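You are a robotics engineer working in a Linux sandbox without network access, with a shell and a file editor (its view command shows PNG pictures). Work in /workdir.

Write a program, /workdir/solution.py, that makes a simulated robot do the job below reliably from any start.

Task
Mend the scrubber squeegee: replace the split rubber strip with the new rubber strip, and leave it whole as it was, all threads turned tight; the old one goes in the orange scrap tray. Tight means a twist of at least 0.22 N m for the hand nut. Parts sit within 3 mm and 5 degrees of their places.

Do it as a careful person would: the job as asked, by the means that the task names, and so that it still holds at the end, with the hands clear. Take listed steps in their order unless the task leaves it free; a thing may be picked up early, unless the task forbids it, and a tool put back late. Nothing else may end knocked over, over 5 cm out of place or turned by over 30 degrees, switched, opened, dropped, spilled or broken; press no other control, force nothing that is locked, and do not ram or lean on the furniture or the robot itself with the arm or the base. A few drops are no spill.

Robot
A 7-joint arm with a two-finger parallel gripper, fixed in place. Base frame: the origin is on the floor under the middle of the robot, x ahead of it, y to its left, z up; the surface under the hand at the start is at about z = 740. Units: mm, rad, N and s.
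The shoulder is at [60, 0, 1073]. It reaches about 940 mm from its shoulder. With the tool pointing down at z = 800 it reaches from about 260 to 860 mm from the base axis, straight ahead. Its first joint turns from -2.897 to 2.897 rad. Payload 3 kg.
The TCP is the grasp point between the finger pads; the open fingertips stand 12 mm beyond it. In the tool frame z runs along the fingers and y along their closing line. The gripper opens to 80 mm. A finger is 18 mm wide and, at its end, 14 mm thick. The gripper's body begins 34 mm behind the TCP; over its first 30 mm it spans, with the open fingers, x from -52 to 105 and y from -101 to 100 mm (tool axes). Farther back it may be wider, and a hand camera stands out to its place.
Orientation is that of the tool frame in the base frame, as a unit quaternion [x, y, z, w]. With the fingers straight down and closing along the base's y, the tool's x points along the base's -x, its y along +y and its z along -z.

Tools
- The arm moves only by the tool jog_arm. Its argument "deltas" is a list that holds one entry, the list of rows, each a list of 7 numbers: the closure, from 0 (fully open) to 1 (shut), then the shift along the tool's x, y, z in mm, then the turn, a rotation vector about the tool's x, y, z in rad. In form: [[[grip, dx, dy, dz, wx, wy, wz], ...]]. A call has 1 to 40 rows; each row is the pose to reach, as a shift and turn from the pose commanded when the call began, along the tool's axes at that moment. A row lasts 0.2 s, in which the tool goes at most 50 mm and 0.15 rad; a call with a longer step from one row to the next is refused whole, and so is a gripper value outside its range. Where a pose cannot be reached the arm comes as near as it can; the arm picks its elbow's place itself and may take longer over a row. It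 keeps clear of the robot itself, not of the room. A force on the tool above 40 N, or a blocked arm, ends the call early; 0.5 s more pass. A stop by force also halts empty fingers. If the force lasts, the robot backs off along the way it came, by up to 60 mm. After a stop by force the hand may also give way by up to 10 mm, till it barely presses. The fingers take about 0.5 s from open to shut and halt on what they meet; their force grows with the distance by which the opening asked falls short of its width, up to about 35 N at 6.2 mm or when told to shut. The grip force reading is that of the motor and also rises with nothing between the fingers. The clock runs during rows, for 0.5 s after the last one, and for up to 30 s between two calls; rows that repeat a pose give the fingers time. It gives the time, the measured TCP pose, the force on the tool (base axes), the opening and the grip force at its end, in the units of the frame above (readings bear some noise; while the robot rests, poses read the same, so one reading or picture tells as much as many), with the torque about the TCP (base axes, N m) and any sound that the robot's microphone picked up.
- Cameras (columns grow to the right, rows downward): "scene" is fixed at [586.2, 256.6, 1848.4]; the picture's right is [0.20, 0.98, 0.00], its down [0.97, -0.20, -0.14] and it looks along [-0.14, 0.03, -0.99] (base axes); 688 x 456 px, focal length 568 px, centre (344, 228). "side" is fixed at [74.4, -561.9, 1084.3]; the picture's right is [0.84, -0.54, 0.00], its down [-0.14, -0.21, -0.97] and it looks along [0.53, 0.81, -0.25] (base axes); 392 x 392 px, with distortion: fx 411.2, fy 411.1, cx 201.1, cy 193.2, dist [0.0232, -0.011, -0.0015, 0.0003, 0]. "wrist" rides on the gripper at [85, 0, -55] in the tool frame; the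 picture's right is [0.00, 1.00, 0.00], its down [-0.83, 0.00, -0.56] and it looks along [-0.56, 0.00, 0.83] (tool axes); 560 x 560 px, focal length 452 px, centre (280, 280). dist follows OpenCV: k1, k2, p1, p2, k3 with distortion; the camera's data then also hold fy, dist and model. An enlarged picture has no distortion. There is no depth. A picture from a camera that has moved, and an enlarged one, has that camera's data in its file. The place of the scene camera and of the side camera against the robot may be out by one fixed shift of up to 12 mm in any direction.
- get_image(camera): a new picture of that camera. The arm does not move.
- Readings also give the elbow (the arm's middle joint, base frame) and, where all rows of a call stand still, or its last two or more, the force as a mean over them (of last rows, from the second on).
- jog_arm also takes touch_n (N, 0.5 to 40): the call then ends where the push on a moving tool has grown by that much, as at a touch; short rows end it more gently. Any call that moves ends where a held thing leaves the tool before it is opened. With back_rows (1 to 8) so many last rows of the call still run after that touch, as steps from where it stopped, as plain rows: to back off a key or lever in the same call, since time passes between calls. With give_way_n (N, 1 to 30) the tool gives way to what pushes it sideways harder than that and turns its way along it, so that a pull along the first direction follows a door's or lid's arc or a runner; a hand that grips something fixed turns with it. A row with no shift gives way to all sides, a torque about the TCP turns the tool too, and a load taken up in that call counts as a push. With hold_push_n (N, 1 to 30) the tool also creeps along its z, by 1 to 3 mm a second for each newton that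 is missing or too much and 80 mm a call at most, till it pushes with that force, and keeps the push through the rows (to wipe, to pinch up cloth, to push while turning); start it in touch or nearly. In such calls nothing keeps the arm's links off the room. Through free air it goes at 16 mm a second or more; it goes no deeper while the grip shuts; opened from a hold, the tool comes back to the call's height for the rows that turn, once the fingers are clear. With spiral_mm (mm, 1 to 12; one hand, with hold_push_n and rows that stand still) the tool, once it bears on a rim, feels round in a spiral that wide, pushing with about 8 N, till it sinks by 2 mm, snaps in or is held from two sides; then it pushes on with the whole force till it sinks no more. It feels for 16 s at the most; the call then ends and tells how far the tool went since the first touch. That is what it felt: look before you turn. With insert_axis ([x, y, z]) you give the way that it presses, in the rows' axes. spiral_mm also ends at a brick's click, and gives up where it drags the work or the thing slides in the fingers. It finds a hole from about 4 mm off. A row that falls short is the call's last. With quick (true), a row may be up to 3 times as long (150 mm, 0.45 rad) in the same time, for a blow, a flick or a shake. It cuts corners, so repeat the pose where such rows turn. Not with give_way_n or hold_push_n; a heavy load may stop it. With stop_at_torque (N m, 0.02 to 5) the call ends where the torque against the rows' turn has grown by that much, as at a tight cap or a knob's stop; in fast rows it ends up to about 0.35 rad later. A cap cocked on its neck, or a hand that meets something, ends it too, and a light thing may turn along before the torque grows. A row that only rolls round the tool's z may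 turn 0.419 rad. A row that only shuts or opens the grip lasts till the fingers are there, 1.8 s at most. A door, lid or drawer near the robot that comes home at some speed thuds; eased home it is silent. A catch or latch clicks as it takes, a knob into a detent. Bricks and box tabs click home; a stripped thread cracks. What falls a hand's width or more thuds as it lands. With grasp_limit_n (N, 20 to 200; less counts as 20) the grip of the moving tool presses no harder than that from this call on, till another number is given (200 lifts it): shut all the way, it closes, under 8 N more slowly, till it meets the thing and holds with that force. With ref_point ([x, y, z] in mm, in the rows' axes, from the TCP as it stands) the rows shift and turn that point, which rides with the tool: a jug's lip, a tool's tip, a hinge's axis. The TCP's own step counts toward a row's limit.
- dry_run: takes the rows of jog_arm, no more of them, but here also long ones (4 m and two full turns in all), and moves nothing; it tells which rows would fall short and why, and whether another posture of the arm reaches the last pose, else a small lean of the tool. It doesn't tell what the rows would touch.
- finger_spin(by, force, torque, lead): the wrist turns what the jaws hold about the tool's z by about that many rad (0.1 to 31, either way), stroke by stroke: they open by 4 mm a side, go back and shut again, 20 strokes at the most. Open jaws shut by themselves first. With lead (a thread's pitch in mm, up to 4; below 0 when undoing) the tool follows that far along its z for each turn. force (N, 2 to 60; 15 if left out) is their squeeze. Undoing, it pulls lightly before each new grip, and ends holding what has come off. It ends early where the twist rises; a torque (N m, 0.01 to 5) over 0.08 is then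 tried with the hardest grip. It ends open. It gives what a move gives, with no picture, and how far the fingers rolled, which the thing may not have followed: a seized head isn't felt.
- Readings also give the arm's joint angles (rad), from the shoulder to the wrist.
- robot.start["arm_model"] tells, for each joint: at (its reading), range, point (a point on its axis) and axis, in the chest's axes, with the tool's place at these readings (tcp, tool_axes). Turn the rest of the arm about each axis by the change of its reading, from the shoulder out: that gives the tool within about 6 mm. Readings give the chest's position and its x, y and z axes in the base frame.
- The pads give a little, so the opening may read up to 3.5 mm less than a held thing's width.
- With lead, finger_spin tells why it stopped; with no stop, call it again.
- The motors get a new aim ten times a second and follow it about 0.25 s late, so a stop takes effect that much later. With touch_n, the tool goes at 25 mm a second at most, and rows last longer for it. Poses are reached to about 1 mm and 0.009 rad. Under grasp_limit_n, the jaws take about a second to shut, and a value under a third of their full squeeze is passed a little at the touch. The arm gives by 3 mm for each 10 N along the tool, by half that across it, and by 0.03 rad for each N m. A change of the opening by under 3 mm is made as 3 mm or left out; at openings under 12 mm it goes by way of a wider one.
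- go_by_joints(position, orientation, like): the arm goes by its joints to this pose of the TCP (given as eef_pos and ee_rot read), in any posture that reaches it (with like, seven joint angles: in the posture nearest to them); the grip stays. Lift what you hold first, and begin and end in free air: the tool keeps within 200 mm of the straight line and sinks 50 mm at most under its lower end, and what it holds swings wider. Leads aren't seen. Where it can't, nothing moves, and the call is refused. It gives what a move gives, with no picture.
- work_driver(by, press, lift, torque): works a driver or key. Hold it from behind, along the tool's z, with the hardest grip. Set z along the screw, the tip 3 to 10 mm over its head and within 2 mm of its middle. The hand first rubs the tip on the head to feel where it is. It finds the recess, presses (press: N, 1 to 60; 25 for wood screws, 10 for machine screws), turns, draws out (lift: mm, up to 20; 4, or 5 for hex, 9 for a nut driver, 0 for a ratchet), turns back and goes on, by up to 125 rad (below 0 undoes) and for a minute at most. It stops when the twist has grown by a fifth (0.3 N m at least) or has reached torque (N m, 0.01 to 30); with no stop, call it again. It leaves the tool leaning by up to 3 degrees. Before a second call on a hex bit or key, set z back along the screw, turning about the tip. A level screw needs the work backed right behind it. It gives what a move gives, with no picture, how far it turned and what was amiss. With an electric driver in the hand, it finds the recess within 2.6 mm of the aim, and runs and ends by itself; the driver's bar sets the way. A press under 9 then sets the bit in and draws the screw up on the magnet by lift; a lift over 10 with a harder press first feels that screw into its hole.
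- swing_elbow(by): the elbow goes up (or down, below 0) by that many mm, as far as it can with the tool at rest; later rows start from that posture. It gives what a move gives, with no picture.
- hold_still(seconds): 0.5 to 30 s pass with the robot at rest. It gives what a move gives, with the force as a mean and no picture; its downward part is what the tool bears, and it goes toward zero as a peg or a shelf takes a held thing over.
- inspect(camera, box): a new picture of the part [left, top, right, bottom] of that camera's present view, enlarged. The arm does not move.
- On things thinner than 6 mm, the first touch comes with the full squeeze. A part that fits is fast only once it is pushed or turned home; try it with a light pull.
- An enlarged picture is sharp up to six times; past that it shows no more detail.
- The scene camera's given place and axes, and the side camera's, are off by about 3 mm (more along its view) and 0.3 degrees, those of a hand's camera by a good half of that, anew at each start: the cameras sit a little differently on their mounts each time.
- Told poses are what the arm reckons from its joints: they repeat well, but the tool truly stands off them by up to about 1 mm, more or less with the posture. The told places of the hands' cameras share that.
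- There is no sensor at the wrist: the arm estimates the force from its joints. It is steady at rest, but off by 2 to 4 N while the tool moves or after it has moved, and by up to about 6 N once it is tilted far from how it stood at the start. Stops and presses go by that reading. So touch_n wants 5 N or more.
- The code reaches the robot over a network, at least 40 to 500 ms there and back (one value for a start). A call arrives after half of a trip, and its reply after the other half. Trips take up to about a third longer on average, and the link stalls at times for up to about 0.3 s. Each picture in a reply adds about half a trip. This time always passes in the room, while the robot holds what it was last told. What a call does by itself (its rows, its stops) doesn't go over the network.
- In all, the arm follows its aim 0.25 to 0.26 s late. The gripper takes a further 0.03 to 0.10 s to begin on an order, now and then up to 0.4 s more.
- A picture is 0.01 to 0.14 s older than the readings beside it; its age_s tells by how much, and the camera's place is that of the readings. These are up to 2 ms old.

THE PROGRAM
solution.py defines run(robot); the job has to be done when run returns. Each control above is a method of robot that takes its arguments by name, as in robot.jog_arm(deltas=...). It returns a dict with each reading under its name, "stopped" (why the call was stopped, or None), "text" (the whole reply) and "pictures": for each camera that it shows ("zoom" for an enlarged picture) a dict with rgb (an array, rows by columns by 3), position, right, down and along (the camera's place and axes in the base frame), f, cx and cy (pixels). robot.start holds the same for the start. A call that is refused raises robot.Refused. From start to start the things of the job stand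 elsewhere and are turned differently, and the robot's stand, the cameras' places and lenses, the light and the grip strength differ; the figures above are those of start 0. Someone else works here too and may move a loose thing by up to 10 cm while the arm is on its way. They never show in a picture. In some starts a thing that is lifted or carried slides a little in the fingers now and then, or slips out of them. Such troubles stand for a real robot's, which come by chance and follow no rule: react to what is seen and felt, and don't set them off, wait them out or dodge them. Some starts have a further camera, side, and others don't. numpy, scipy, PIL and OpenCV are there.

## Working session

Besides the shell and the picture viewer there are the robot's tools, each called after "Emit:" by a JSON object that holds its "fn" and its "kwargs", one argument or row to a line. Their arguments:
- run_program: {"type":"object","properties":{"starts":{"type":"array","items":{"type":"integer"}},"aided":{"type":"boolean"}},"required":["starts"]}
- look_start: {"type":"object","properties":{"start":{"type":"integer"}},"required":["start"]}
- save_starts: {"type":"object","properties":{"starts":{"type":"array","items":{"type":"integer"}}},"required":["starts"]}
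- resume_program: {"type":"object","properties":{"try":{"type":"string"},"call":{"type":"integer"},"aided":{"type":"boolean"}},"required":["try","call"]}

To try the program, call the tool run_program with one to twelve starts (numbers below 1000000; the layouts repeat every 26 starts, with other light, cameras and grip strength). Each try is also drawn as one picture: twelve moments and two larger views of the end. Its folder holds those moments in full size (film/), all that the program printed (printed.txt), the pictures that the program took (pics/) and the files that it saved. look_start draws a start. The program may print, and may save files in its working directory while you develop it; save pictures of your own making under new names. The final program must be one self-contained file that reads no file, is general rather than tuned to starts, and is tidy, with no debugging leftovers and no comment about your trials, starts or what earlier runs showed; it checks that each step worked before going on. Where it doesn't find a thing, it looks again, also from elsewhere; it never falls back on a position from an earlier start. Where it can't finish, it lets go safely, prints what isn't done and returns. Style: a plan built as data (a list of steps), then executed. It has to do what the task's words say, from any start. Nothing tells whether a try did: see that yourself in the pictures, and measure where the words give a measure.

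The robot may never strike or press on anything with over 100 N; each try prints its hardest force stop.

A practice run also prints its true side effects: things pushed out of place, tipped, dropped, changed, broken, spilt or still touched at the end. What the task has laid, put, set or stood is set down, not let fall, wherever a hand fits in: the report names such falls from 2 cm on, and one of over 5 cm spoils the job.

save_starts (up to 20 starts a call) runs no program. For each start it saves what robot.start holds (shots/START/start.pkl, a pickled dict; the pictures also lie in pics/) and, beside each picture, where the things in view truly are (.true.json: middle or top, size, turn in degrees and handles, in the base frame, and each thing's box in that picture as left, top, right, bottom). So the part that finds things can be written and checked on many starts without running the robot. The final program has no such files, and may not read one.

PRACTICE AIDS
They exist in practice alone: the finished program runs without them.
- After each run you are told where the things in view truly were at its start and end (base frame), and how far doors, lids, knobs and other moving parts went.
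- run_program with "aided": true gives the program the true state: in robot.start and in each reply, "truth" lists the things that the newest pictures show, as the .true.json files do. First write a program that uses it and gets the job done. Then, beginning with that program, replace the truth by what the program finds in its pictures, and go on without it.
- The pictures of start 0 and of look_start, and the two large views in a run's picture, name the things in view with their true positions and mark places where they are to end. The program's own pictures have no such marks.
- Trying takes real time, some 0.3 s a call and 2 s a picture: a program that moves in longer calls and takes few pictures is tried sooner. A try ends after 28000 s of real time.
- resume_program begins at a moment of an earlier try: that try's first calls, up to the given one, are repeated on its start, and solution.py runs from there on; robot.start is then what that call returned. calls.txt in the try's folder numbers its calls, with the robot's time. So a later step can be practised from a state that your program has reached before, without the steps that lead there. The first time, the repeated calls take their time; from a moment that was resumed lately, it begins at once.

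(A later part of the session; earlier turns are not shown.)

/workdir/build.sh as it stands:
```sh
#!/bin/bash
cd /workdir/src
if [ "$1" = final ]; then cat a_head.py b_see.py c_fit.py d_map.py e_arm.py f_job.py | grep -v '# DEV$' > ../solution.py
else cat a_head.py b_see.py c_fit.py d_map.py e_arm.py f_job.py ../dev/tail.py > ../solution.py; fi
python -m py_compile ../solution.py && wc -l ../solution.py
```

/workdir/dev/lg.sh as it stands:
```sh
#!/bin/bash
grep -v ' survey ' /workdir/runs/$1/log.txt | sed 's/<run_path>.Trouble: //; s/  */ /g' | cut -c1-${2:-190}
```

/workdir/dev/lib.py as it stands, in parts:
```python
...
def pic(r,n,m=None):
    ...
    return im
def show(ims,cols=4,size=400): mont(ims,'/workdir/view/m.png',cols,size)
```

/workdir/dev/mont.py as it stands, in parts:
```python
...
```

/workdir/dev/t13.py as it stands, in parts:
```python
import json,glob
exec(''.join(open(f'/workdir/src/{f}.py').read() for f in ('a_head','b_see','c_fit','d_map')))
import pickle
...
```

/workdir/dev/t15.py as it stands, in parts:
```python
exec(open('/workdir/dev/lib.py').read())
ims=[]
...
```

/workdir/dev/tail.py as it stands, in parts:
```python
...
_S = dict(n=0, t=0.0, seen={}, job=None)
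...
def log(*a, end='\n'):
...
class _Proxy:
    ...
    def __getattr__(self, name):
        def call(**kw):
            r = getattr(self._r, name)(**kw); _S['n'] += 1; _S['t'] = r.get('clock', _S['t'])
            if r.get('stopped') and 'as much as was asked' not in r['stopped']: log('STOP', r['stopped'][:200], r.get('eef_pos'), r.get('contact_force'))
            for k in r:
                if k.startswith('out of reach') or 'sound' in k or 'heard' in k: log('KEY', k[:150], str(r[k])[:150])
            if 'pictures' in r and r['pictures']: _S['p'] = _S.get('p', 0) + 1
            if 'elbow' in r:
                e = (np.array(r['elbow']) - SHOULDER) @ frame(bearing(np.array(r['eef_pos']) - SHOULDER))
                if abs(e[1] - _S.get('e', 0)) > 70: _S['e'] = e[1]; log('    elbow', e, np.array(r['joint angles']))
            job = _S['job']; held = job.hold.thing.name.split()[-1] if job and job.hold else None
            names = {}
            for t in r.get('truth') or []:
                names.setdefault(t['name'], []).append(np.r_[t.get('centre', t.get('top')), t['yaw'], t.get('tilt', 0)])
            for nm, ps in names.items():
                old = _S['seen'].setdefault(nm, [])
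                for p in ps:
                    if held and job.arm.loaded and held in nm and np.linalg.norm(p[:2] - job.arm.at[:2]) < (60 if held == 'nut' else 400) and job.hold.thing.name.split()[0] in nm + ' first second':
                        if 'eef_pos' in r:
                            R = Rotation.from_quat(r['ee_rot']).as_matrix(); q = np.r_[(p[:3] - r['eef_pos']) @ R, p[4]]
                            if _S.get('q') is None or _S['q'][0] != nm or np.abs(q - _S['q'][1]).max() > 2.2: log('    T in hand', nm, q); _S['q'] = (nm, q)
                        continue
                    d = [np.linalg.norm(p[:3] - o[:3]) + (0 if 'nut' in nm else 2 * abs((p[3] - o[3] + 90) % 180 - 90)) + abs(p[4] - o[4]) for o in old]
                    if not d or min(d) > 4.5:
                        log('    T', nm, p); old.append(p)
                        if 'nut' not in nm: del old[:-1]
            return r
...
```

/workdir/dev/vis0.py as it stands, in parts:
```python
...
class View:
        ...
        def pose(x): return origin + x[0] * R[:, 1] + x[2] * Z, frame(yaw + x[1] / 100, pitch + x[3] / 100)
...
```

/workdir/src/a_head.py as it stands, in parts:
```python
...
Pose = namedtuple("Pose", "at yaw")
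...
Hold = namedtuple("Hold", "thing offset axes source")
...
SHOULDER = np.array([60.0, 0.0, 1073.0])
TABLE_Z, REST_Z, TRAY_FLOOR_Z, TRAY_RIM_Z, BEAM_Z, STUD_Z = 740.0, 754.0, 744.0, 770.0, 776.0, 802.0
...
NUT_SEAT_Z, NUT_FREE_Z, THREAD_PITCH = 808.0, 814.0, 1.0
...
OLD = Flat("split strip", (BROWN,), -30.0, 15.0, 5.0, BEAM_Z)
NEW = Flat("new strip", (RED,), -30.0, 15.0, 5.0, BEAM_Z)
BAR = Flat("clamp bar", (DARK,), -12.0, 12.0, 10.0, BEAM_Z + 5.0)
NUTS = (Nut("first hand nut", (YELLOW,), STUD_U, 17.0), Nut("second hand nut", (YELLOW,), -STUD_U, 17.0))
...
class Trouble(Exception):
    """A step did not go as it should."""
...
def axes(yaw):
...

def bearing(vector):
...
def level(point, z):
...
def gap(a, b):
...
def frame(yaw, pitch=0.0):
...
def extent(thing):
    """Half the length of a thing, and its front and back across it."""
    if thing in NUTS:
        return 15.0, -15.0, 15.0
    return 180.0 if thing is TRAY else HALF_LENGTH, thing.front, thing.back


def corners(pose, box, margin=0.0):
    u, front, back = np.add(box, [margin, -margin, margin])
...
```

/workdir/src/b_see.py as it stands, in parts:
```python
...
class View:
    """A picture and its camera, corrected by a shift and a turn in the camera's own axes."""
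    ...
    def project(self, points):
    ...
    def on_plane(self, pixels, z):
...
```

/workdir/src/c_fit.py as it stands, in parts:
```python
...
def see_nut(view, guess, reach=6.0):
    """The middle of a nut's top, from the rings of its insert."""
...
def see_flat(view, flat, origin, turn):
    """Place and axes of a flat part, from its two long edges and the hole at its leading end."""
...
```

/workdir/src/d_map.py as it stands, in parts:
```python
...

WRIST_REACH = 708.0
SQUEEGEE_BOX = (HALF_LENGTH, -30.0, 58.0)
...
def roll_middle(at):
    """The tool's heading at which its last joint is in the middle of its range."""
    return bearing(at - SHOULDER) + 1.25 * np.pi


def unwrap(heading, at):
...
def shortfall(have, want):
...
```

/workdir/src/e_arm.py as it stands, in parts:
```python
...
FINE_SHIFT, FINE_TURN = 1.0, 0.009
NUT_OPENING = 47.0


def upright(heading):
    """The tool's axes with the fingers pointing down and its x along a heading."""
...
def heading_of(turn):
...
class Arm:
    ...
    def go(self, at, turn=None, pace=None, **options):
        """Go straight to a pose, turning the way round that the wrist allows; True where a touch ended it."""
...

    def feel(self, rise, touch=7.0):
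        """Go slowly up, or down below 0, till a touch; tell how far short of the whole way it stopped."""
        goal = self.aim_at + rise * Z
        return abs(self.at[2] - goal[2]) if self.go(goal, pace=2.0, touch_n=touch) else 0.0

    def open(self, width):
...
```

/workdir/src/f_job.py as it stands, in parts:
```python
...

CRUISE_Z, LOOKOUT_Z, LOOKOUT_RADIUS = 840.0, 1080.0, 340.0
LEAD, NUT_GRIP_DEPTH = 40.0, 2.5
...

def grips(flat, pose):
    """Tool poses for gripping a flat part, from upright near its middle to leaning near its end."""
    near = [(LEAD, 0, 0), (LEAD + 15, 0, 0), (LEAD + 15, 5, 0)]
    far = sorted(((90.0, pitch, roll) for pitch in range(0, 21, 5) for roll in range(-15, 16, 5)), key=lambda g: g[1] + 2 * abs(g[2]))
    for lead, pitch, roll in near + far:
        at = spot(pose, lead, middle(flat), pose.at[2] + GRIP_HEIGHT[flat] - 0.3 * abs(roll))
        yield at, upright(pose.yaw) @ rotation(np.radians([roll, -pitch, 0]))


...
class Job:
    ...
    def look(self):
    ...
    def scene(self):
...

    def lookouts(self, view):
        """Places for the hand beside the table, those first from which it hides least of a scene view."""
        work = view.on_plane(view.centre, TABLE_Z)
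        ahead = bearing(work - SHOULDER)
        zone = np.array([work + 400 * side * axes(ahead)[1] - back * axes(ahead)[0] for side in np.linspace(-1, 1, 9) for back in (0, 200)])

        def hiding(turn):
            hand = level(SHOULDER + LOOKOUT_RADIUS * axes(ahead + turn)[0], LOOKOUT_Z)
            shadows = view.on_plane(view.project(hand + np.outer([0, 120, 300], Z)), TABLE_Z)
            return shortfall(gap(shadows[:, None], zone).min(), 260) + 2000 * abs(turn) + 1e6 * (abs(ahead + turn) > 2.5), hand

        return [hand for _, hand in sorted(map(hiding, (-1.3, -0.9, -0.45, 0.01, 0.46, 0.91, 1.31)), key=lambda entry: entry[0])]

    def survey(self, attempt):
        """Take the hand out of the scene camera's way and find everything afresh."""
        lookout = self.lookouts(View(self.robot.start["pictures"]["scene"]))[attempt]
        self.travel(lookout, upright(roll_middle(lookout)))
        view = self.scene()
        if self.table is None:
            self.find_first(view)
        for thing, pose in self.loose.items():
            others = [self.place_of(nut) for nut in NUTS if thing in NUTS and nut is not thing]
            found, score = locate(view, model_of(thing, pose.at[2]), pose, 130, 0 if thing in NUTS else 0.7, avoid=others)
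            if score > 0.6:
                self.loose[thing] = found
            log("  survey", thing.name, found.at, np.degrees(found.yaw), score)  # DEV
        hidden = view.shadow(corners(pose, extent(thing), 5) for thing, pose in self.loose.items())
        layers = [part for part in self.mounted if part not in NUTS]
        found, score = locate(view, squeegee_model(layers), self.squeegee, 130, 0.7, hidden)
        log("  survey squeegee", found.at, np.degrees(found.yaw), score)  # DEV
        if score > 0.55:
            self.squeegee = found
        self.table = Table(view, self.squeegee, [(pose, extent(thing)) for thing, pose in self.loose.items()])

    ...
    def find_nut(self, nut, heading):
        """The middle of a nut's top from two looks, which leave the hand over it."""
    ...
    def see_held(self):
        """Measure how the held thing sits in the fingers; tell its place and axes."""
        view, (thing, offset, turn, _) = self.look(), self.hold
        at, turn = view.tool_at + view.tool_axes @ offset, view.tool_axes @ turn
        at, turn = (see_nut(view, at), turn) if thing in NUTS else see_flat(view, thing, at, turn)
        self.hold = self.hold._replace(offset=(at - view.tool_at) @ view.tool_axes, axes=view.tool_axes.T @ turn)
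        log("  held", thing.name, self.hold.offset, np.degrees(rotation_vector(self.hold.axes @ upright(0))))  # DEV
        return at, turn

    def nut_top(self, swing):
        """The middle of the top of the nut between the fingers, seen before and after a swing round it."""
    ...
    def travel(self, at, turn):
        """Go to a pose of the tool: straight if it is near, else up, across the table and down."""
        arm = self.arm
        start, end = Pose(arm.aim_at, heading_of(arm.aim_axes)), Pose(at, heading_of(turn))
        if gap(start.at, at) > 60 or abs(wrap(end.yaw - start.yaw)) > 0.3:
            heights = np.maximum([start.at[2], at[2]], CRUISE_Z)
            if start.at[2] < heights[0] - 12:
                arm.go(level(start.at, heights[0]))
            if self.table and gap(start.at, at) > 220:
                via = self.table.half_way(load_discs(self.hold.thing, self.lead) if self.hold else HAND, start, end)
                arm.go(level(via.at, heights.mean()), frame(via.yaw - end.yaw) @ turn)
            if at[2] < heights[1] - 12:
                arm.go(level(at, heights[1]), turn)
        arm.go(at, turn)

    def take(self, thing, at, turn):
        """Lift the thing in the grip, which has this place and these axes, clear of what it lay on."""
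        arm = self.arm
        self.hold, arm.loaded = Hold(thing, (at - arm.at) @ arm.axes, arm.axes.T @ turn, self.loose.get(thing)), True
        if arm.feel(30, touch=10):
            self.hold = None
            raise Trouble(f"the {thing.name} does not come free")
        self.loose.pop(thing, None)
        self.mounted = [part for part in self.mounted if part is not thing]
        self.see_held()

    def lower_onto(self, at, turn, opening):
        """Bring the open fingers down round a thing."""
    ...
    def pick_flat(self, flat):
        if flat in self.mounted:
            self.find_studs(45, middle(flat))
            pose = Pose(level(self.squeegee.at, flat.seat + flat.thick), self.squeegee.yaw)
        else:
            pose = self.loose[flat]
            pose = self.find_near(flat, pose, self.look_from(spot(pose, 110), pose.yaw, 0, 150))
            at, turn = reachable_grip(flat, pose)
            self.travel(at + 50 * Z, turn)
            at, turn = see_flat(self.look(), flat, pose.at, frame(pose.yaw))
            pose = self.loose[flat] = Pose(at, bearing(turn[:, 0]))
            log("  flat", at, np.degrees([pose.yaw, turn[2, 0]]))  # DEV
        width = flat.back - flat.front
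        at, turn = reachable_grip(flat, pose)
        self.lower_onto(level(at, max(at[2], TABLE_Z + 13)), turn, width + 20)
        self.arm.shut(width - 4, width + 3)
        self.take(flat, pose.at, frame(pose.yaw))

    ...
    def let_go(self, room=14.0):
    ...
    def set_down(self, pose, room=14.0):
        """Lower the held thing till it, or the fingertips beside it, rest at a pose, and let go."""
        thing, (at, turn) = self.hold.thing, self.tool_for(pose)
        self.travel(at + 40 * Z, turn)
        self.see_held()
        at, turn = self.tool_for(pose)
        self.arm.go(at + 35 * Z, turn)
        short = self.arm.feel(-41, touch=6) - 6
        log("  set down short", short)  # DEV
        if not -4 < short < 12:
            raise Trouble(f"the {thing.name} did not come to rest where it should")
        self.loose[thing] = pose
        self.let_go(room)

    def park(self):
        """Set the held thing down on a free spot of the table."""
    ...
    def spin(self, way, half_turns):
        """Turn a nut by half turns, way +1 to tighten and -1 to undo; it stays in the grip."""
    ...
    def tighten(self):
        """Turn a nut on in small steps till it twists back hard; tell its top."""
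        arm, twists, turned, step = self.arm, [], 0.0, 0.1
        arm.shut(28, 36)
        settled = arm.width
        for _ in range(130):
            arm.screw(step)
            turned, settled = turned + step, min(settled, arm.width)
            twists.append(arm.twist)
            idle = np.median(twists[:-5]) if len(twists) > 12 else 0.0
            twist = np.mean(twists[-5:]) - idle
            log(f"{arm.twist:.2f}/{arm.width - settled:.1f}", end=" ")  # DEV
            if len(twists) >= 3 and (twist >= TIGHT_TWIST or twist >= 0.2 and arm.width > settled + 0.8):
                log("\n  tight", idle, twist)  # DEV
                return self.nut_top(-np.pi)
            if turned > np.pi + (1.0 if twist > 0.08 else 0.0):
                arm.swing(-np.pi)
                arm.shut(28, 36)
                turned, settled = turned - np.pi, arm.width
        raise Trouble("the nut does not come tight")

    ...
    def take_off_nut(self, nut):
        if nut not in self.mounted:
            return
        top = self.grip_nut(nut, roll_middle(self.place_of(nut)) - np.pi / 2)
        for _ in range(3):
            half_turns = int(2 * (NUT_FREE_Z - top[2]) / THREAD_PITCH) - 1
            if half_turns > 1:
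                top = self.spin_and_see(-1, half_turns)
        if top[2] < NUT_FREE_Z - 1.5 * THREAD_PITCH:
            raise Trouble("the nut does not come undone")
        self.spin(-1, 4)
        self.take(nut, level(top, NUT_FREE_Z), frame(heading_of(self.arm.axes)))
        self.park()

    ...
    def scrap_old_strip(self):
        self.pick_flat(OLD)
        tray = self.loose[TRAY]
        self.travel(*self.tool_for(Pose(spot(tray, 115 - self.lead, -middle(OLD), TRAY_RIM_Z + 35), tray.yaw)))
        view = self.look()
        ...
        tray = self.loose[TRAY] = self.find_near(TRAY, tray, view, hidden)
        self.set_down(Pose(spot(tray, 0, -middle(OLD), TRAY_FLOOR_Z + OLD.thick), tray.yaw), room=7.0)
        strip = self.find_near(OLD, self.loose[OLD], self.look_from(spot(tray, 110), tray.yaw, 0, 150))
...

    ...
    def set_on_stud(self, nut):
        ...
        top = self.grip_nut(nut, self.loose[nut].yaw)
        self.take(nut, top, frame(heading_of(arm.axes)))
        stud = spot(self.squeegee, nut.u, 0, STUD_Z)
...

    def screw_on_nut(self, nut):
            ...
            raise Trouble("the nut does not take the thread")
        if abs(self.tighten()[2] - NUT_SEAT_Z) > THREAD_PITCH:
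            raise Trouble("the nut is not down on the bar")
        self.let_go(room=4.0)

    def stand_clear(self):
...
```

```bash
cd /workdir; dev/lg.sh 016_start0 | grep -v elbow | sed -n '/take off the clamp/,$p' | head -40; echo; dev/lg.sh 016_start1 330| grep -A3 -B3 KEY | head -12;  echo; dev/lg.sh 016_start2 330 | grep -B1 KEY | head -8; dev/lg.sh 016_start2 600 | grep -v 'elbow\|KEY' | sed -n '/STEP lay the new/,$p' | head -75
```

```text
[135 p26] STEP take off the clamp bar
[144 p29] studs [[512.46 332.7 802. ] [526.95 133.51 802. ]] 199.72
[149 p29] T in hand clamp bar [-39.74 0.05 8.43 0. ]
[150 p30] held clamp bar [-40.21 -0.05 2.44] [-0.08 -0.55 -0.04]
[150 p30] park [413.65 201. 755. ] -85.87 109.58
[154 p31] held clamp bar [-40.25 0.04 2.87] [-0.08 -0.33 -0.08]
[156 p31] set down short 0.05
[157 p31] T clamp bar [411. 241. 745. -86. 0.]
[158 p31] STEP put the split strip in the scrap tray
[167 p34] studs [[512.41 332.76 802. ] [526.87 133.6 802. ]] 199.69
[172 p34] T in hand split rubber strip [-40.42 -0.11 7.63 2. ]
[173 p35] held split strip [-40.41 -7.69 4.62] [ 0.12 -0.45 -0.2 ]
[178 p36] near scrap tray [526.04 -56.77 770. ] -186.14 0.97
[182 p37] held split strip [-40.65 -7.82 5.2 ] [ 0.17 -0.31 -0.24]
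[184 p37] set down short 1.75
[185 p37] STOP stopped in row 1: the force on the tool passed its limit at 40 N (the readings are from after the stop); the commanded pose is now the measured one [486. -51.8 756.3] [-1.2 0.
[185 p37] T split rubber strip [526. -58. 746. 174. 0.]
[185 p37] TROUBLE stopped in row 1: the force on the tool passed its limit at 40 N (the readings are from after the stop); the commanded pose is now the measured one < carry_out scrap_old_st
[192 p39] near split strip [526.3 -63.35 749. ] -186.14 0.97
[195 p40] flat [526.22 -64.82 747.66] [173.93 -0.01]
[198 p40] TROUBLE the fingers came down on something < carry_out scrap_old_strip pick_flat lower_onto match [ 1.12 16.25]
[205 p42] near split strip [526.54 -61.85 747.66] 173.58 0.96
[208 p43] flat [526.25 -62.72 748.13] [173.53 -0.2 ]
[211 p43] T split rubber strip [527. -55. 746. 173. 0.]
[211 p43] TROUBLE the fingers came down on something < carry_out scrap_old_strip pick_flat lower_onto match [ 1.09 16.08]
[216 p45] near split strip [526.47 -60.75 748.13] 173.19 0.97
[219 p46] flat [526.33 -61.85 747.87] [173.27 -0.11]
[222 p46] T orange scrap tray [524. -54. 744. -97. 0.]
[222 p46] T scrap tray [524. -54. 755. -97. 0.]
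[222 p46] TROUBLE the fingers came down on something < carry_out scrap_old_strip pick_flat lower_onto match [ 1.12 16.25]
[227 p48] near split strip [526.8 -57.83 747.87] 172.59 0.97
[230 p49] flat [525.93 -58.78 747.83] [172.63 -0.05]
[233 p49] T split rubber strip [526. -49. 746. 172. 0.]
[233 p49] T orange scrap tray [524. -51. 744. -98. 0.]
[233 p49] T scrap tray [524. -51. 755. -98. 0.]
[233 p49] TROUBLE the fingers came down on something < carry_out scrap_old_strip pick_flat lower_onto match [ 1.1 15.82]
[233 p49] END

[172 p34] held split strip [-40.83 -7.71 6.34] [0.03 0.12 0.05]
[175 p34] elbow [ 69.39 313.52 59.1 ] [-2.86 -1.36 1.67 2.53 1.53 1.34 -1.44]
[177 p35] near scrap tray [ 238.78 -491.13 770. ] -225.68 0.91
[179 p35] KEY out of reach, approached as far as the arm can row 2 (row 2: joint 1, 2 at its end (1 is at the shoulder); short by 23.0 mm and 0.0 rad)
[179 p35] TROUBLE a pose is out of reach < carry_out scrap_old_strip set_down travel go jog match [ 0.69 12.19]
[180 p35] TROUBLE there is no free spot on the table < carry_out free_hand park free_spot match [ 0.69 12.19]
[181 p35] TROUBLE there is no free spot on the table < carry_out free_hand park free_spot match [ 0.69 12.19]

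[0 p0] STEP gauge the cameras
[1 p0] KEY out of reach, approached as far as the arm can row 7 (row 7: the arm would meet the robot's body; short by 8.0 mm and 0.0 rad)
--
[1 p0] T scrap tray [ 470. -54. 755. -106. 0.]
[2 p0] KEY out of reach, approached as far as the arm can row 1 (row 1: the arm would meet the robot's body; short by 14.0 mm and 0.087 rad)
[3 p0] KEY out of reach, approached as far as the arm can row 1 (row 1: the arm would meet the robot's body; short by 41.0 mm and 0.052 rad)
--
 tight 0.00 0.37
[186 p37] STEP lay the new strip on the studs
[192 p39] near new strip [585.35 502.11 759. ] -196.11 0.98
[195 p40] flat [585.15 501.17 759.03] [163.83 -0.12]
[200 p40] T in hand new rubber strip [-40.81 0.85 7.63 0. ]
[201 p41] held new strip [-40.75 -7.64 5.89] [-0.39 -0.06 -0.19]
[206 p43] studs [[577.65 379.77 802. ] [526.18 186.81 802. ]] 199.71
[208 p44] held new strip [-40.7 -7.77 5.7 ] [-0.57 -0.19 -0.17]
[208 p44] miss 0.85 [[-0.83 -0.21 20.98] [-0.22 -0.37 20. ]] 0.18
[210 p45] held new strip [-40.69 -7.77 5.71] [-0.55 -0.17 -0.16]
[210 p45] miss 1.08 [[-1.08 -0.01 -0.81] [-0.51 -0.16 0.27]] 0.17
[212 p46] held new strip [-40.64 -7.77 5.69] [-0.55 -0.18 -0.17]
[212 p46] miss 0.71 [[-0.22 -0.44 -0.73] [ 0.38 -0.6 0.27]] 0.18
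[214 p47] held new strip [-40.67 -7.77 5.69] [-0.55 -0.18 -0.17]
[214 p47] miss 0.69 [[-0.21 -0.41 -0.73] [ 0.39 -0.57 0.27]] 0.18
[216 p48] threading 0.00 0.03
[217 p48] laid short -0.35
[218 p48] T new rubber strip [ 546. 286. 778. -105. 0.]
[221 p49] laid [ 0.56 -0.15 -0.11] [ 0.16 -0.04]
[221 p49] STEP lay the clamp bar on the studs
[227 p51] near clamp bar [446.41 315.03 750. ] -103.94 0.93
[230 p52] flat [447.02 315.68 749.31] [-104.23 0.17]
[235 p52] T in hand clamp bar [-39.69 -0.01 8.85 0. ]
[236 p53] held clamp bar [-39.43 -0.5 3.99] [-0.14 0.2 0.42]
[241 p55] studs [[577.51 379.53 802. ] [525.97 186.46 802. ]] 199.83
[243 p56] held clamp bar [-39.48 -0.49 3.45] [-0.05 -0.18 0.4 ]
[243 p56] miss 1.09 [[-1.09 -0.09 21.4 ] [-0.93 -0.13 20.38]] 0.05
[245 p57] held clamp bar [-39.47 -0.56 3.13] [-0.05 -0.33 0.43]
[245 p57] miss 0.91 [[-0.89 -0.22 0.04] [-0.77 -0.26 0.31]] 0.03
[247 p58] held clamp bar [-39.47 -0.52 3.33] [-0.05 -0.23 0.4 ]
[247 p58] miss 0.59 [[ 0.18 -0.45 0.04] [ 0.33 -0.49 0.79]] 0.04
[249 p59] threading 0.00 0.05
[250 p59] laid short 0.20
[251 p59] T clamp bar [ 553. 283. 786. -105. 0.]
[254 p60] laid [ 0.36 -0.1 0.1 ] [ 0.15 -0.04]
[254 p60] STEP screw the first hand nut on tight
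[260 p62] near first hand nut [440.26 91.49 757. ] 0.00 0.86
[262 p63] nut [438.46 90.81 757. ] [438.47 90.82 756.95]
[267 p63] T in hand hand nut [-1.83 -0.07 5.6 0. ]
[268 p64] held first hand nut [-0.83 -0.19 -2.95] [-0.13 0.1 0. ]
[270 p64] T hand nut [485. 205. 832. 89. 0.]
[273 p66] held first hand nut [-0.9 -0.25 -2.95] [-0.13 0.1 0. ]
[273 p66] miss 1.12 [[-1.03 -0.43 20.43]] 0.73
[275 p67] held first hand nut [-0.9 -0.25 -2.95] [-0.13 0.1 0. ]
[275 p67] miss 1.14 [[-1.14 -0.11 0.34]] 0.20
[277 p68] held first hand nut [-0.9 -0.25 -2.95] [-0.13 0.1 0. ]
[277 p68] miss 0.69 [[-0.05 0.69 0.46]] 0.20
[278 p68] nut short 0.19
[300 p70] nut top [526.89 185.31 809.19] [527. 186. 805.3]
-0.03/0.0 -0.01/0.0 -0.04/0.0 0.10/0.0 0.10/0.0 0.13/0.0 0.14/0.0 0.11/0.0 0.27/0.0 0.36/0.0 0.58/0.0 0.60/0.0 [372 p70] 
 tight -0.02 0.40
[375 p72] nut top [526.41 184.89 807.97] [527.5 185.8 806.5]
[377 p72] STEP screw the second hand nut on tight
[383 p74] near second hand nut [415.8 420.8 757. ] 0.00 0.86
[385 p75] nut [414.16 422.42 757. ] [414.2 422.39 756.79]
[391 p76] held second hand nut [-0.1 -0.21 -3.09] [ 0.1 -0.13 0. ]
[392 p76] T in hand hand nut [0.39 0.71 4.6 0. ]
[393 p76] T hand nut [533. 386. 833. -77. 0.]
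[396 p78] held second hand nut [-0.1 -0.21 -3.09] [ 0.1 -0.13 0. ]
[396 p78] miss 0.68 [[-0.64 0.24 20.73]] 0.08
[398 p79] held second hand nut [-0.1 -0.21 -3.09] [ 0.1 -0.13 0. ]
[398 p79] miss 0.85 [[-0.84 -0.09 0.63]] 0.10
[400 p80] held second hand nut [-0.1 -0.21 -3.09] [ 0.1 -0.13 0. ]
[400 p80] miss 0.45 [[ 0.05 -0.44 0.25]] 0.06
[401 p80] nut short -0.46
[423 p82] nut top [578.63 378.05 808.78] [578.7 377.5 805.2]
-0.03/0.0 0.04/0.0 0.06/0.0 0.04/0.0 -0.05/0.0 -0.08/0.0 -0.14/0.0 0.00/0.0 0.03/0.0 0.05/0.0 -0.16/0.0 -0.12/0.0 -0.01/0.0 -0.01/0.0 -0.14/0.0 -0.12/0.0 0.03/0.0 -0.05/0.0 -0.05/0.0 0.10/0.0 0.07/0.0 0.11/0.0 0.10/0.0 -0.01/0.0 0.01/0.0 0.12/0.0 -0.03/0.0 0.00/0.0 -0.20/0.0 -0.07/0.0 0.01/0.0 0.06/0.0 0.00/0.0 0.10/0.0 0.05/0.0 -0.01/0.0 -0.02/0.0 -0.10/0.0 0.00/0.0 0.00/0.0 0.03/0.0 0.02/0.0 -0.06/0.0 0.03/0.0 0.06/0.0 -0.02/0.0 0.06/0.0 0.00/0.0 0.00/0.0 0.00/0.0 0.05/0.0 -0.02/0.0 0.06/0.0 0.05/0.0 0.07/0.0 0.00/0.0 -0.03/0.0 0.00/0.0 -0.04/0.0 0.03/0.0 0.02/0.0 -0.07/0.0 0.04/0.0 -0.02/0.
[499 p82] T hand nut [524. 186. 799. 60. 0.]
0.56/0.0 [499 p82] 
 tight 0.00 0.37
[501 p83] TROUBLE a pose is out of reach < carry_out screw_on_nut tighten nut_top swing jog match [1.17 9.21]
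[506 p83] END
```

View /workdir/runs/016_start3/film.png

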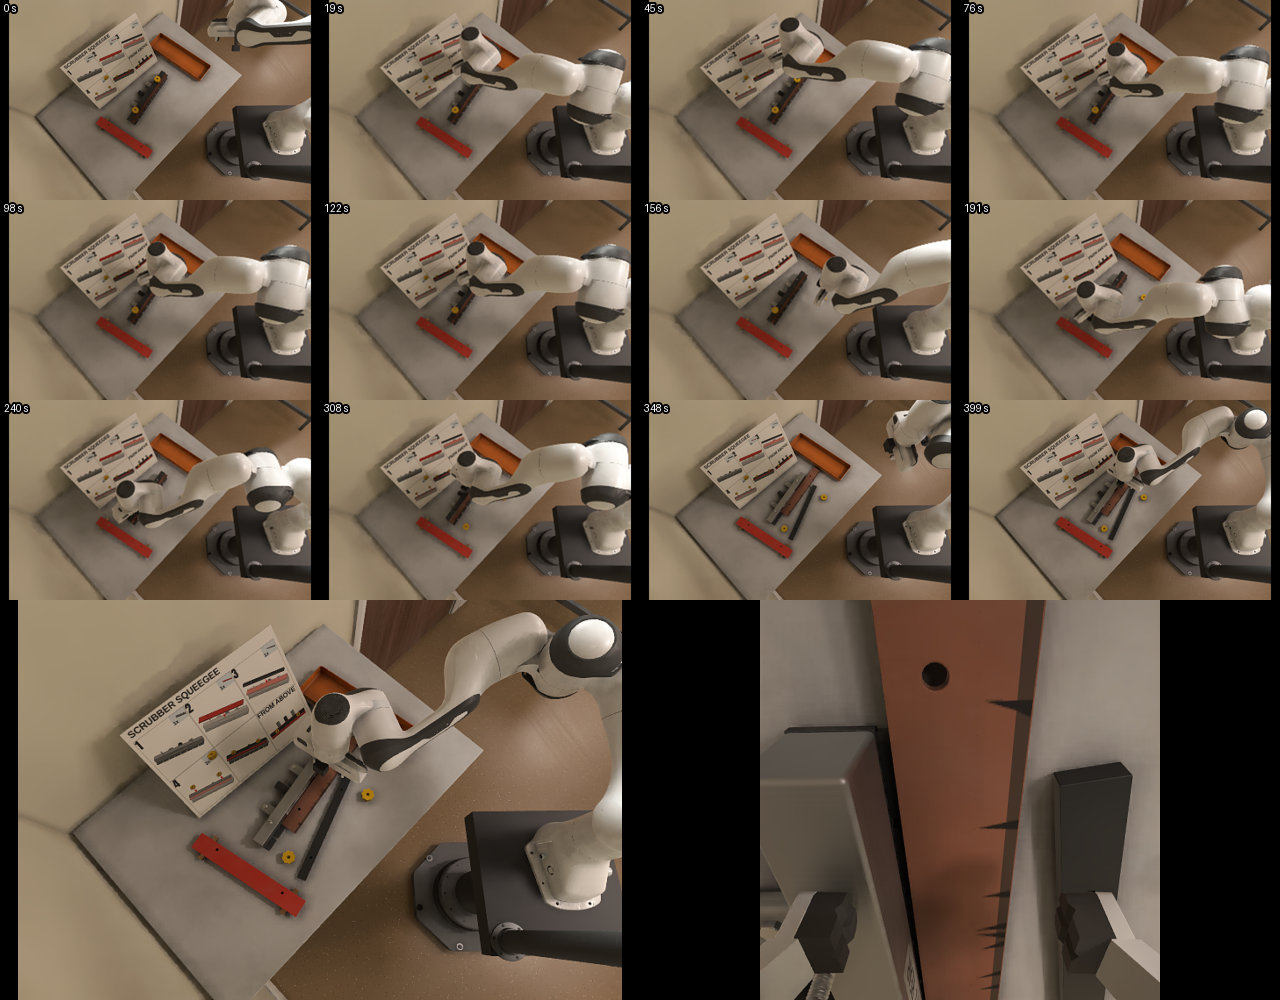

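```bash
cd /workdir/dev; cat > t16.py <<'E'
exec(open('/workdir/dev/lib.py').read())
V=pic(15,39); 
import glob
ims=[]
for n in (39,40):
    V=pic(15,n); im=V.rgb[:,:,::-1].clip(0,255).astype(np.uint8).copy(); k=4
    im=cv2.resize((im*1.3).clip(0,255).astype(np.uint8)[380:560,0:260],None,fx=k,fy=k,interpolation=cv2.INTER_CUBIC)
    P=lambda x,y,z: tuple(np.rint((V.project(V.tool_at+V.tool_axes@np.array([x,y,z]))-[0,380]+.5)*k).astype(int).tolist())
    for y in range(-20,-71,-5): cv2.line(im,P(9,y,15),P(9,y,-35),(0,255,0),1); cv2.putText(im,str(y),P(9,y,16),0,.35,(0,255,255))
    for z in range(-35,16,5): cv2.line(im,P(9,-20,z),P(9,-70,z),(0,255,0),1); cv2.putText(im,str(z),P(9,-19,z),0,.35,(0,255,255))
    ims.append(im)
cv2.imwrite('/workdir/view/m.png',ims[1])
E
python t16.py; cd ..;  dev/lg.sh 016_start2 3000 | grep -A1 '^-0.03/0.0 0.04' | cut -c500-; dev/lg.sh 016_start2 300 | grep 'KEY\|elbow' | tail -8
```

```text
0.05/0.0 0.07/0.0 0.00/0.0 -0.03/0.0 0.00/0.0 -0.04/0.0 0.03/0.0 0.02/0.0 -0.07/0.0 0.04/0.0 -0.02/0.0 0.22/0.0 0.27/0.0 0.22/0.0 0.35/0.0 0.43/0.0 [499 p82] T scrubber squeegee [ 565. 278. 771. -106. 0.]

[379 p72] elbow [ -80.49 -230.77 216.2 ] [ 0.03 -1.01 -0.82 2.62 -0.67 1.4 -0.18]
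[381 p73] elbow [ 86.34 1.67 315.1 ] [ 0.75 0.01 -0.3 2.36 0. 0.77 0.64]
[501 p83] KEY out of reach, approached as far as the arm can row 8 (row 8: joint 7 at its end (1 is at the shoulder); short by 0.0 mm and 0.052 rad)
[501 p83] elbow [ 228.25 -233.69 -2.9 ] [-0.42 1.54 1.42 1.74 -1.57 1.42 -3.64]
[503 p83] KEY out of reach, approached as far as the arm can row 1 (row 1: joint 7 at its end (1 is at the shoulder); short by 5.0 mm and 0.105 rad)
[504 p83] KEY out of reach, approached as far as the arm can row 1 (row 1: joint 7 at its end (1 is at the shoulder); short by 32.0 mm and 0.087 rad)
[505 p83] KEY out of reach, approached as far as the arm can row 1 (row 1: joint 7 at its end (1 is at the shoulder); short by 5.0 mm and 0.105 rad)
[506 p83] KEY out of reach, approached as far as the arm can row 1 (row 1: joint 7 at its end (1 is at the shoulder); short by 12.0 mm and 0.105 rad)
```

View /workdir/view/m.png

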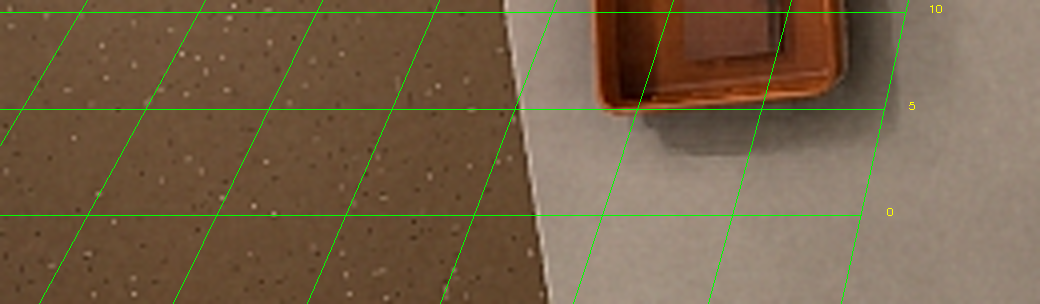

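```bash
cd /workdir/dev; sed -i "s|^def rundir.*|def rundir(r): return '/workdir/runs/%03d_start%d'%r|" lib.py; sed -i 's/V=pic(15,39); //; s/for n in (39,40)/for n in (37,37)/; s/pic(15,n)/pic((16,0),n)/' t16.py; python t16.py
```

```text
(no output)
```

View /workdir/view/m.png

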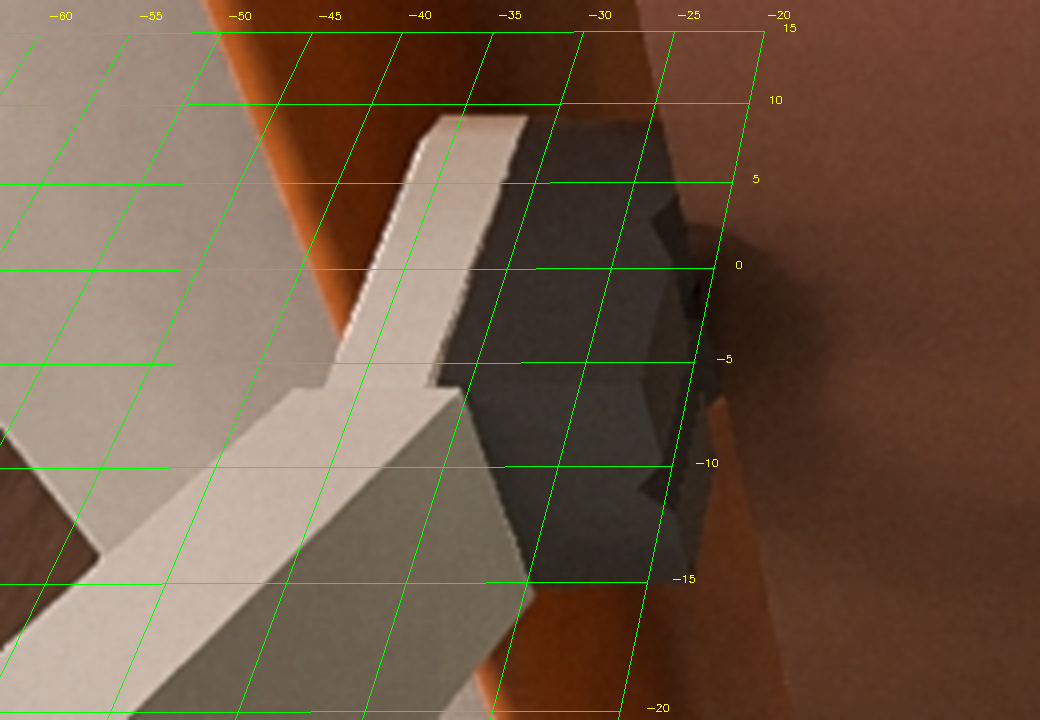

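```bash
cd /workdir/src; cat > ../dev/ed.py <<'E'
class Ed:
    def __init__(s,n): s.n='/workdir/src/'+n+'.py' if '/' not in n else n; s.t=open(s.n).read()
    def rep(s,a,b):
        assert a in s.t,a
        s.t=s.t.replace(a,b); s.save()
    def span(s,a,b,new):
        i=s.t.index(a); j=s.t.index(b,i+1) if b else len(s.t); s.t=s.t[:i]+new+s.t[j:]; s.save()
    def save(s): open(s.n,'w').write(s.t)
E
PYTHONPATH=../dev python - <<'E'
from ed import Ed
e=Ed('e_arm')
e.rep('''    def feel(self''','''    def sweep(self, azimuth, heading):
        """Go by the joints, elbow up, to a pose high over the table's edge in some direction from the shoulder."""
        at = level(SHOULDER + HOME_RADIUS * axes(azimuth)[0], HOME_Z)
        posture = [azimuth, -0.5, 0.0, 2.65, 0.0, 1.0, azimuth + np.pi - unwrap(heading, at)]
        self.reading = self.robot.go_by_joints(position=at.tolist(), like=[float(angle) for angle in posture],
                                               orientation=Rotation.from_matrix(upright(heading)).as_quat().tolist())
        self.aim_at, self.aim_axes = self.at, self.axes
        if self.reading["stopped"]:
            raise Trouble(self.reading["stopped"])

    def feel(self''')
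e.rep("NUT_OPENING = 47.0\n","HOME_RADIUS, HOME_Z = 350.0, 1050.0\nNUT_OPENING = 47.0\n")
f=Ed('f_job')
f.span("CRUISE_Z, LOOKOUT_Z","\n\ndef grips",'''CRUISE_Z = 840.0
LEAD, NUT_GRIP_DEPTH = 40.0, 4.0
GRIP_HEIGHT = {OLD: -1.0, NEW: -1.0, BAR: 2.7}
TIGHT_TWIST = 0.3
''')
f.rep("pose.at[2] + GRIP_HEIGHT[flat] - 0.3 * abs(roll))","max(pose.at[2] + GRIP_HEIGHT[flat], TABLE_Z + 12.7 + 0.15 * pitch + 0.8 * abs(roll)))")
f.rep("self.lower_onto(level(at, max(at[2], TABLE_Z + 13)), turn, width + 20)","self.lower_onto(at, turn, width + 16)")
f.span("    def lookouts","        view = self.scene()",'''    def lookouts(self, view):
        """Directions for the arm, those first in which it hides least of the table in a scene view."""
        work = view.on_plane(view.centre, TABLE_Z)
        ahead = bearing(work - SHOULDER)
        zone = np.array([work + 400 * side * axes(ahead)[1] - back * axes(ahead)[0] for side in np.linspace(-1, 1, 9) for back in (0, 200)])

        def hiding(azimuth):
            hand = level(SHOULDER + HOME_RADIUS * axes(azimuth)[0], HOME_Z)
            shadows = view.on_plane(view.project(hand + np.outer([0, 120, 300], Z)), TABLE_Z)
            return shortfall(gap(shadows[:, None], zone).min(), 260) + 2000 * abs(azimuth - ahead) + 1e6 * (abs(azimuth) > 2.5)

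        return sorted(ahead + np.array([-1.3, -0.9, -0.45, 0.0, 0.45, 0.9, 1.3]), key=hiding)

    def survey(self, attempt):
        """Take the arm out of the scene camera's way and find everything afresh."""
        arm, lookout = self.arm, self.lookouts(View(self.robot.start["pictures"]["scene"]))[attempt]
        if arm.at[2] < HOME_Z - 100:
            arm.go(level(arm.aim_at, max(arm.aim_at[2], CRUISE_Z + 50)))
            arm.sweep(bearing(arm.at - SHOULDER), roll_middle(arm.at))
        arm.sweep(lookout, lookout + ROLL_MIDDLE)
''')
f.rep('''        arm = self.arm
        start, end = Pose(arm.aim_at''','''        arm = self.arm
        if arm.at[2] > HOME_Z - 20:
            arm.sweep(bearing(at - SHOULDER), heading_of(turn))
        start, end = Pose(arm.aim_at''')
f.rep('''        at, turn = (see_nut(view, at), turn) if thing in NUTS else see_flat(view, thing, at, turn)
''','''        if thing in NUTS:
            ray = (see_nut(view, at, 12.0) - view.at) @ view.tool_axes
            at = view.at + view.tool_axes @ ray * ((at - view.at) @ view.tool_axes[:, 0] / ray[0])
        else:
            at, turn = see_flat(view, thing, at, turn)
''')
f.rep('''    def take(self, thing, at, turn):
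        """Lift the thing in the grip, which has this place and these axes, clear of what it lay on."""
        arm = self.arm
        self.hold, arm.loaded = Hold(thing, (at - arm.at) @ arm.axes, arm.axes.T @ turn, self.loose.get(thing)), True
''','''    def take(self, thing, pose):
        """Lift the thing in the grip, which has this pose, clear of what it lay on."""
        arm, at, tool_at = self.arm, pose.at, self.arm.at
        if thing in NUTS:
            view = self.look()
            at, tool_at = see_nut(view, at), view.tool_at
        self.hold = Hold(thing, (at - tool_at) @ arm.axes, arm.axes.T @ frame(pose.yaw), self.loose.get(thing))
        arm.loaded = True
''')
f.rep("self.take(flat, pose.at, frame(pose.yaw))","self.take(flat, pose)")
f.rep('''        self.spin(-1, 4)
        self.take(nut, level(top, NUT_FREE_Z), frame(heading_of(self.arm.axes)))''','''        self.arm.go(level(top, NUT_FREE_Z - NUT_GRIP_DEPTH - 2 * THREAD_PITCH))
        self.spin(-1, 4)
        self.take(nut, Pose(level(top, NUT_FREE_Z), heading_of(self.arm.axes)))''')
f.rep("self.take(nut, top, frame(heading_of(arm.axes)))","self.take(nut, Pose(top, heading_of(arm.axes)))")
f.rep('''        self.loose[thing] = pose
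        self.let_go(room)''','''        self.loose[thing] = pose
        if short > 3:
            self.arm.go(self.arm.aim_at + 2 * Z)
        self.let_go(room)''')
f.rep("if not -4 < short < 12:","if not -4 < short < 14:")
f.rep("room=7.0)","room=4.0)")
f.rep('''till it twists back hard; tell its top."""''','''till it twists back hard."""''')
f.rep('''            idle = np.median(twists[:-5]) if len(twists) > 12 else 0.0
            twist = np.mean(twists[-5:]) - idle''','''            idle = np.median(twists[:-4]) if len(twists) > 12 else 0.0
            twist = np.mean(twists[-4:]) - idle''')
f.rep("                return self.nut_top(-np.pi)","                return")
f.rep('''        if abs(self.tighten()[2] - NUT_SEAT_Z) > THREAD_PITCH:
            raise Trouble("the nut is not down on the bar")
        self.let_go(room=4.0)''','''        self.tighten()
        self.let_go()
        if abs(self.find_nut(nut, heading_of(self.arm.axes))[2] - NUT_SEAT_Z) > 1.2 * THREAD_PITCH:
            raise Trouble("the nut is not down on the bar")''')
d=Ed('d_map')
d.rep("bearing(at - SHOULDER) + 1.25 * np.pi","bearing(at - SHOULDER) + ROLL_MIDDLE")
d.rep("WRIST_REACH = 708.0","WRIST_REACH, ROLL_MIDDLE = 708.0, 1.25 * np.pi")
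t=Ed('/workdir/dev/tail.py')
t.rep("if abs(e[1] - _S.get('e', 0)) > 70: _S['e'] = e[1]; log","if abs(e[1]) > _S.get('e', 100) + 25: _S['e'] = abs(e[1]); log")
t.rep("if held and job.arm.loaded and held in nm and np.linalg.norm(p[:2] - job.arm.at[:2])","if held and job.arm.loaded and held in nm and np.linalg.norm(p[:2] - r.get('eef_pos', job.arm.at)[:2])")
t.rep("log('    T', nm, p); old.append(p)","(log('    T', nm, p) if old and not ('nut' in nm and 800 < p[2] < 806) else None); old.append(p)")
E
../build.sh
```

```text
1171 ../solution.py
```

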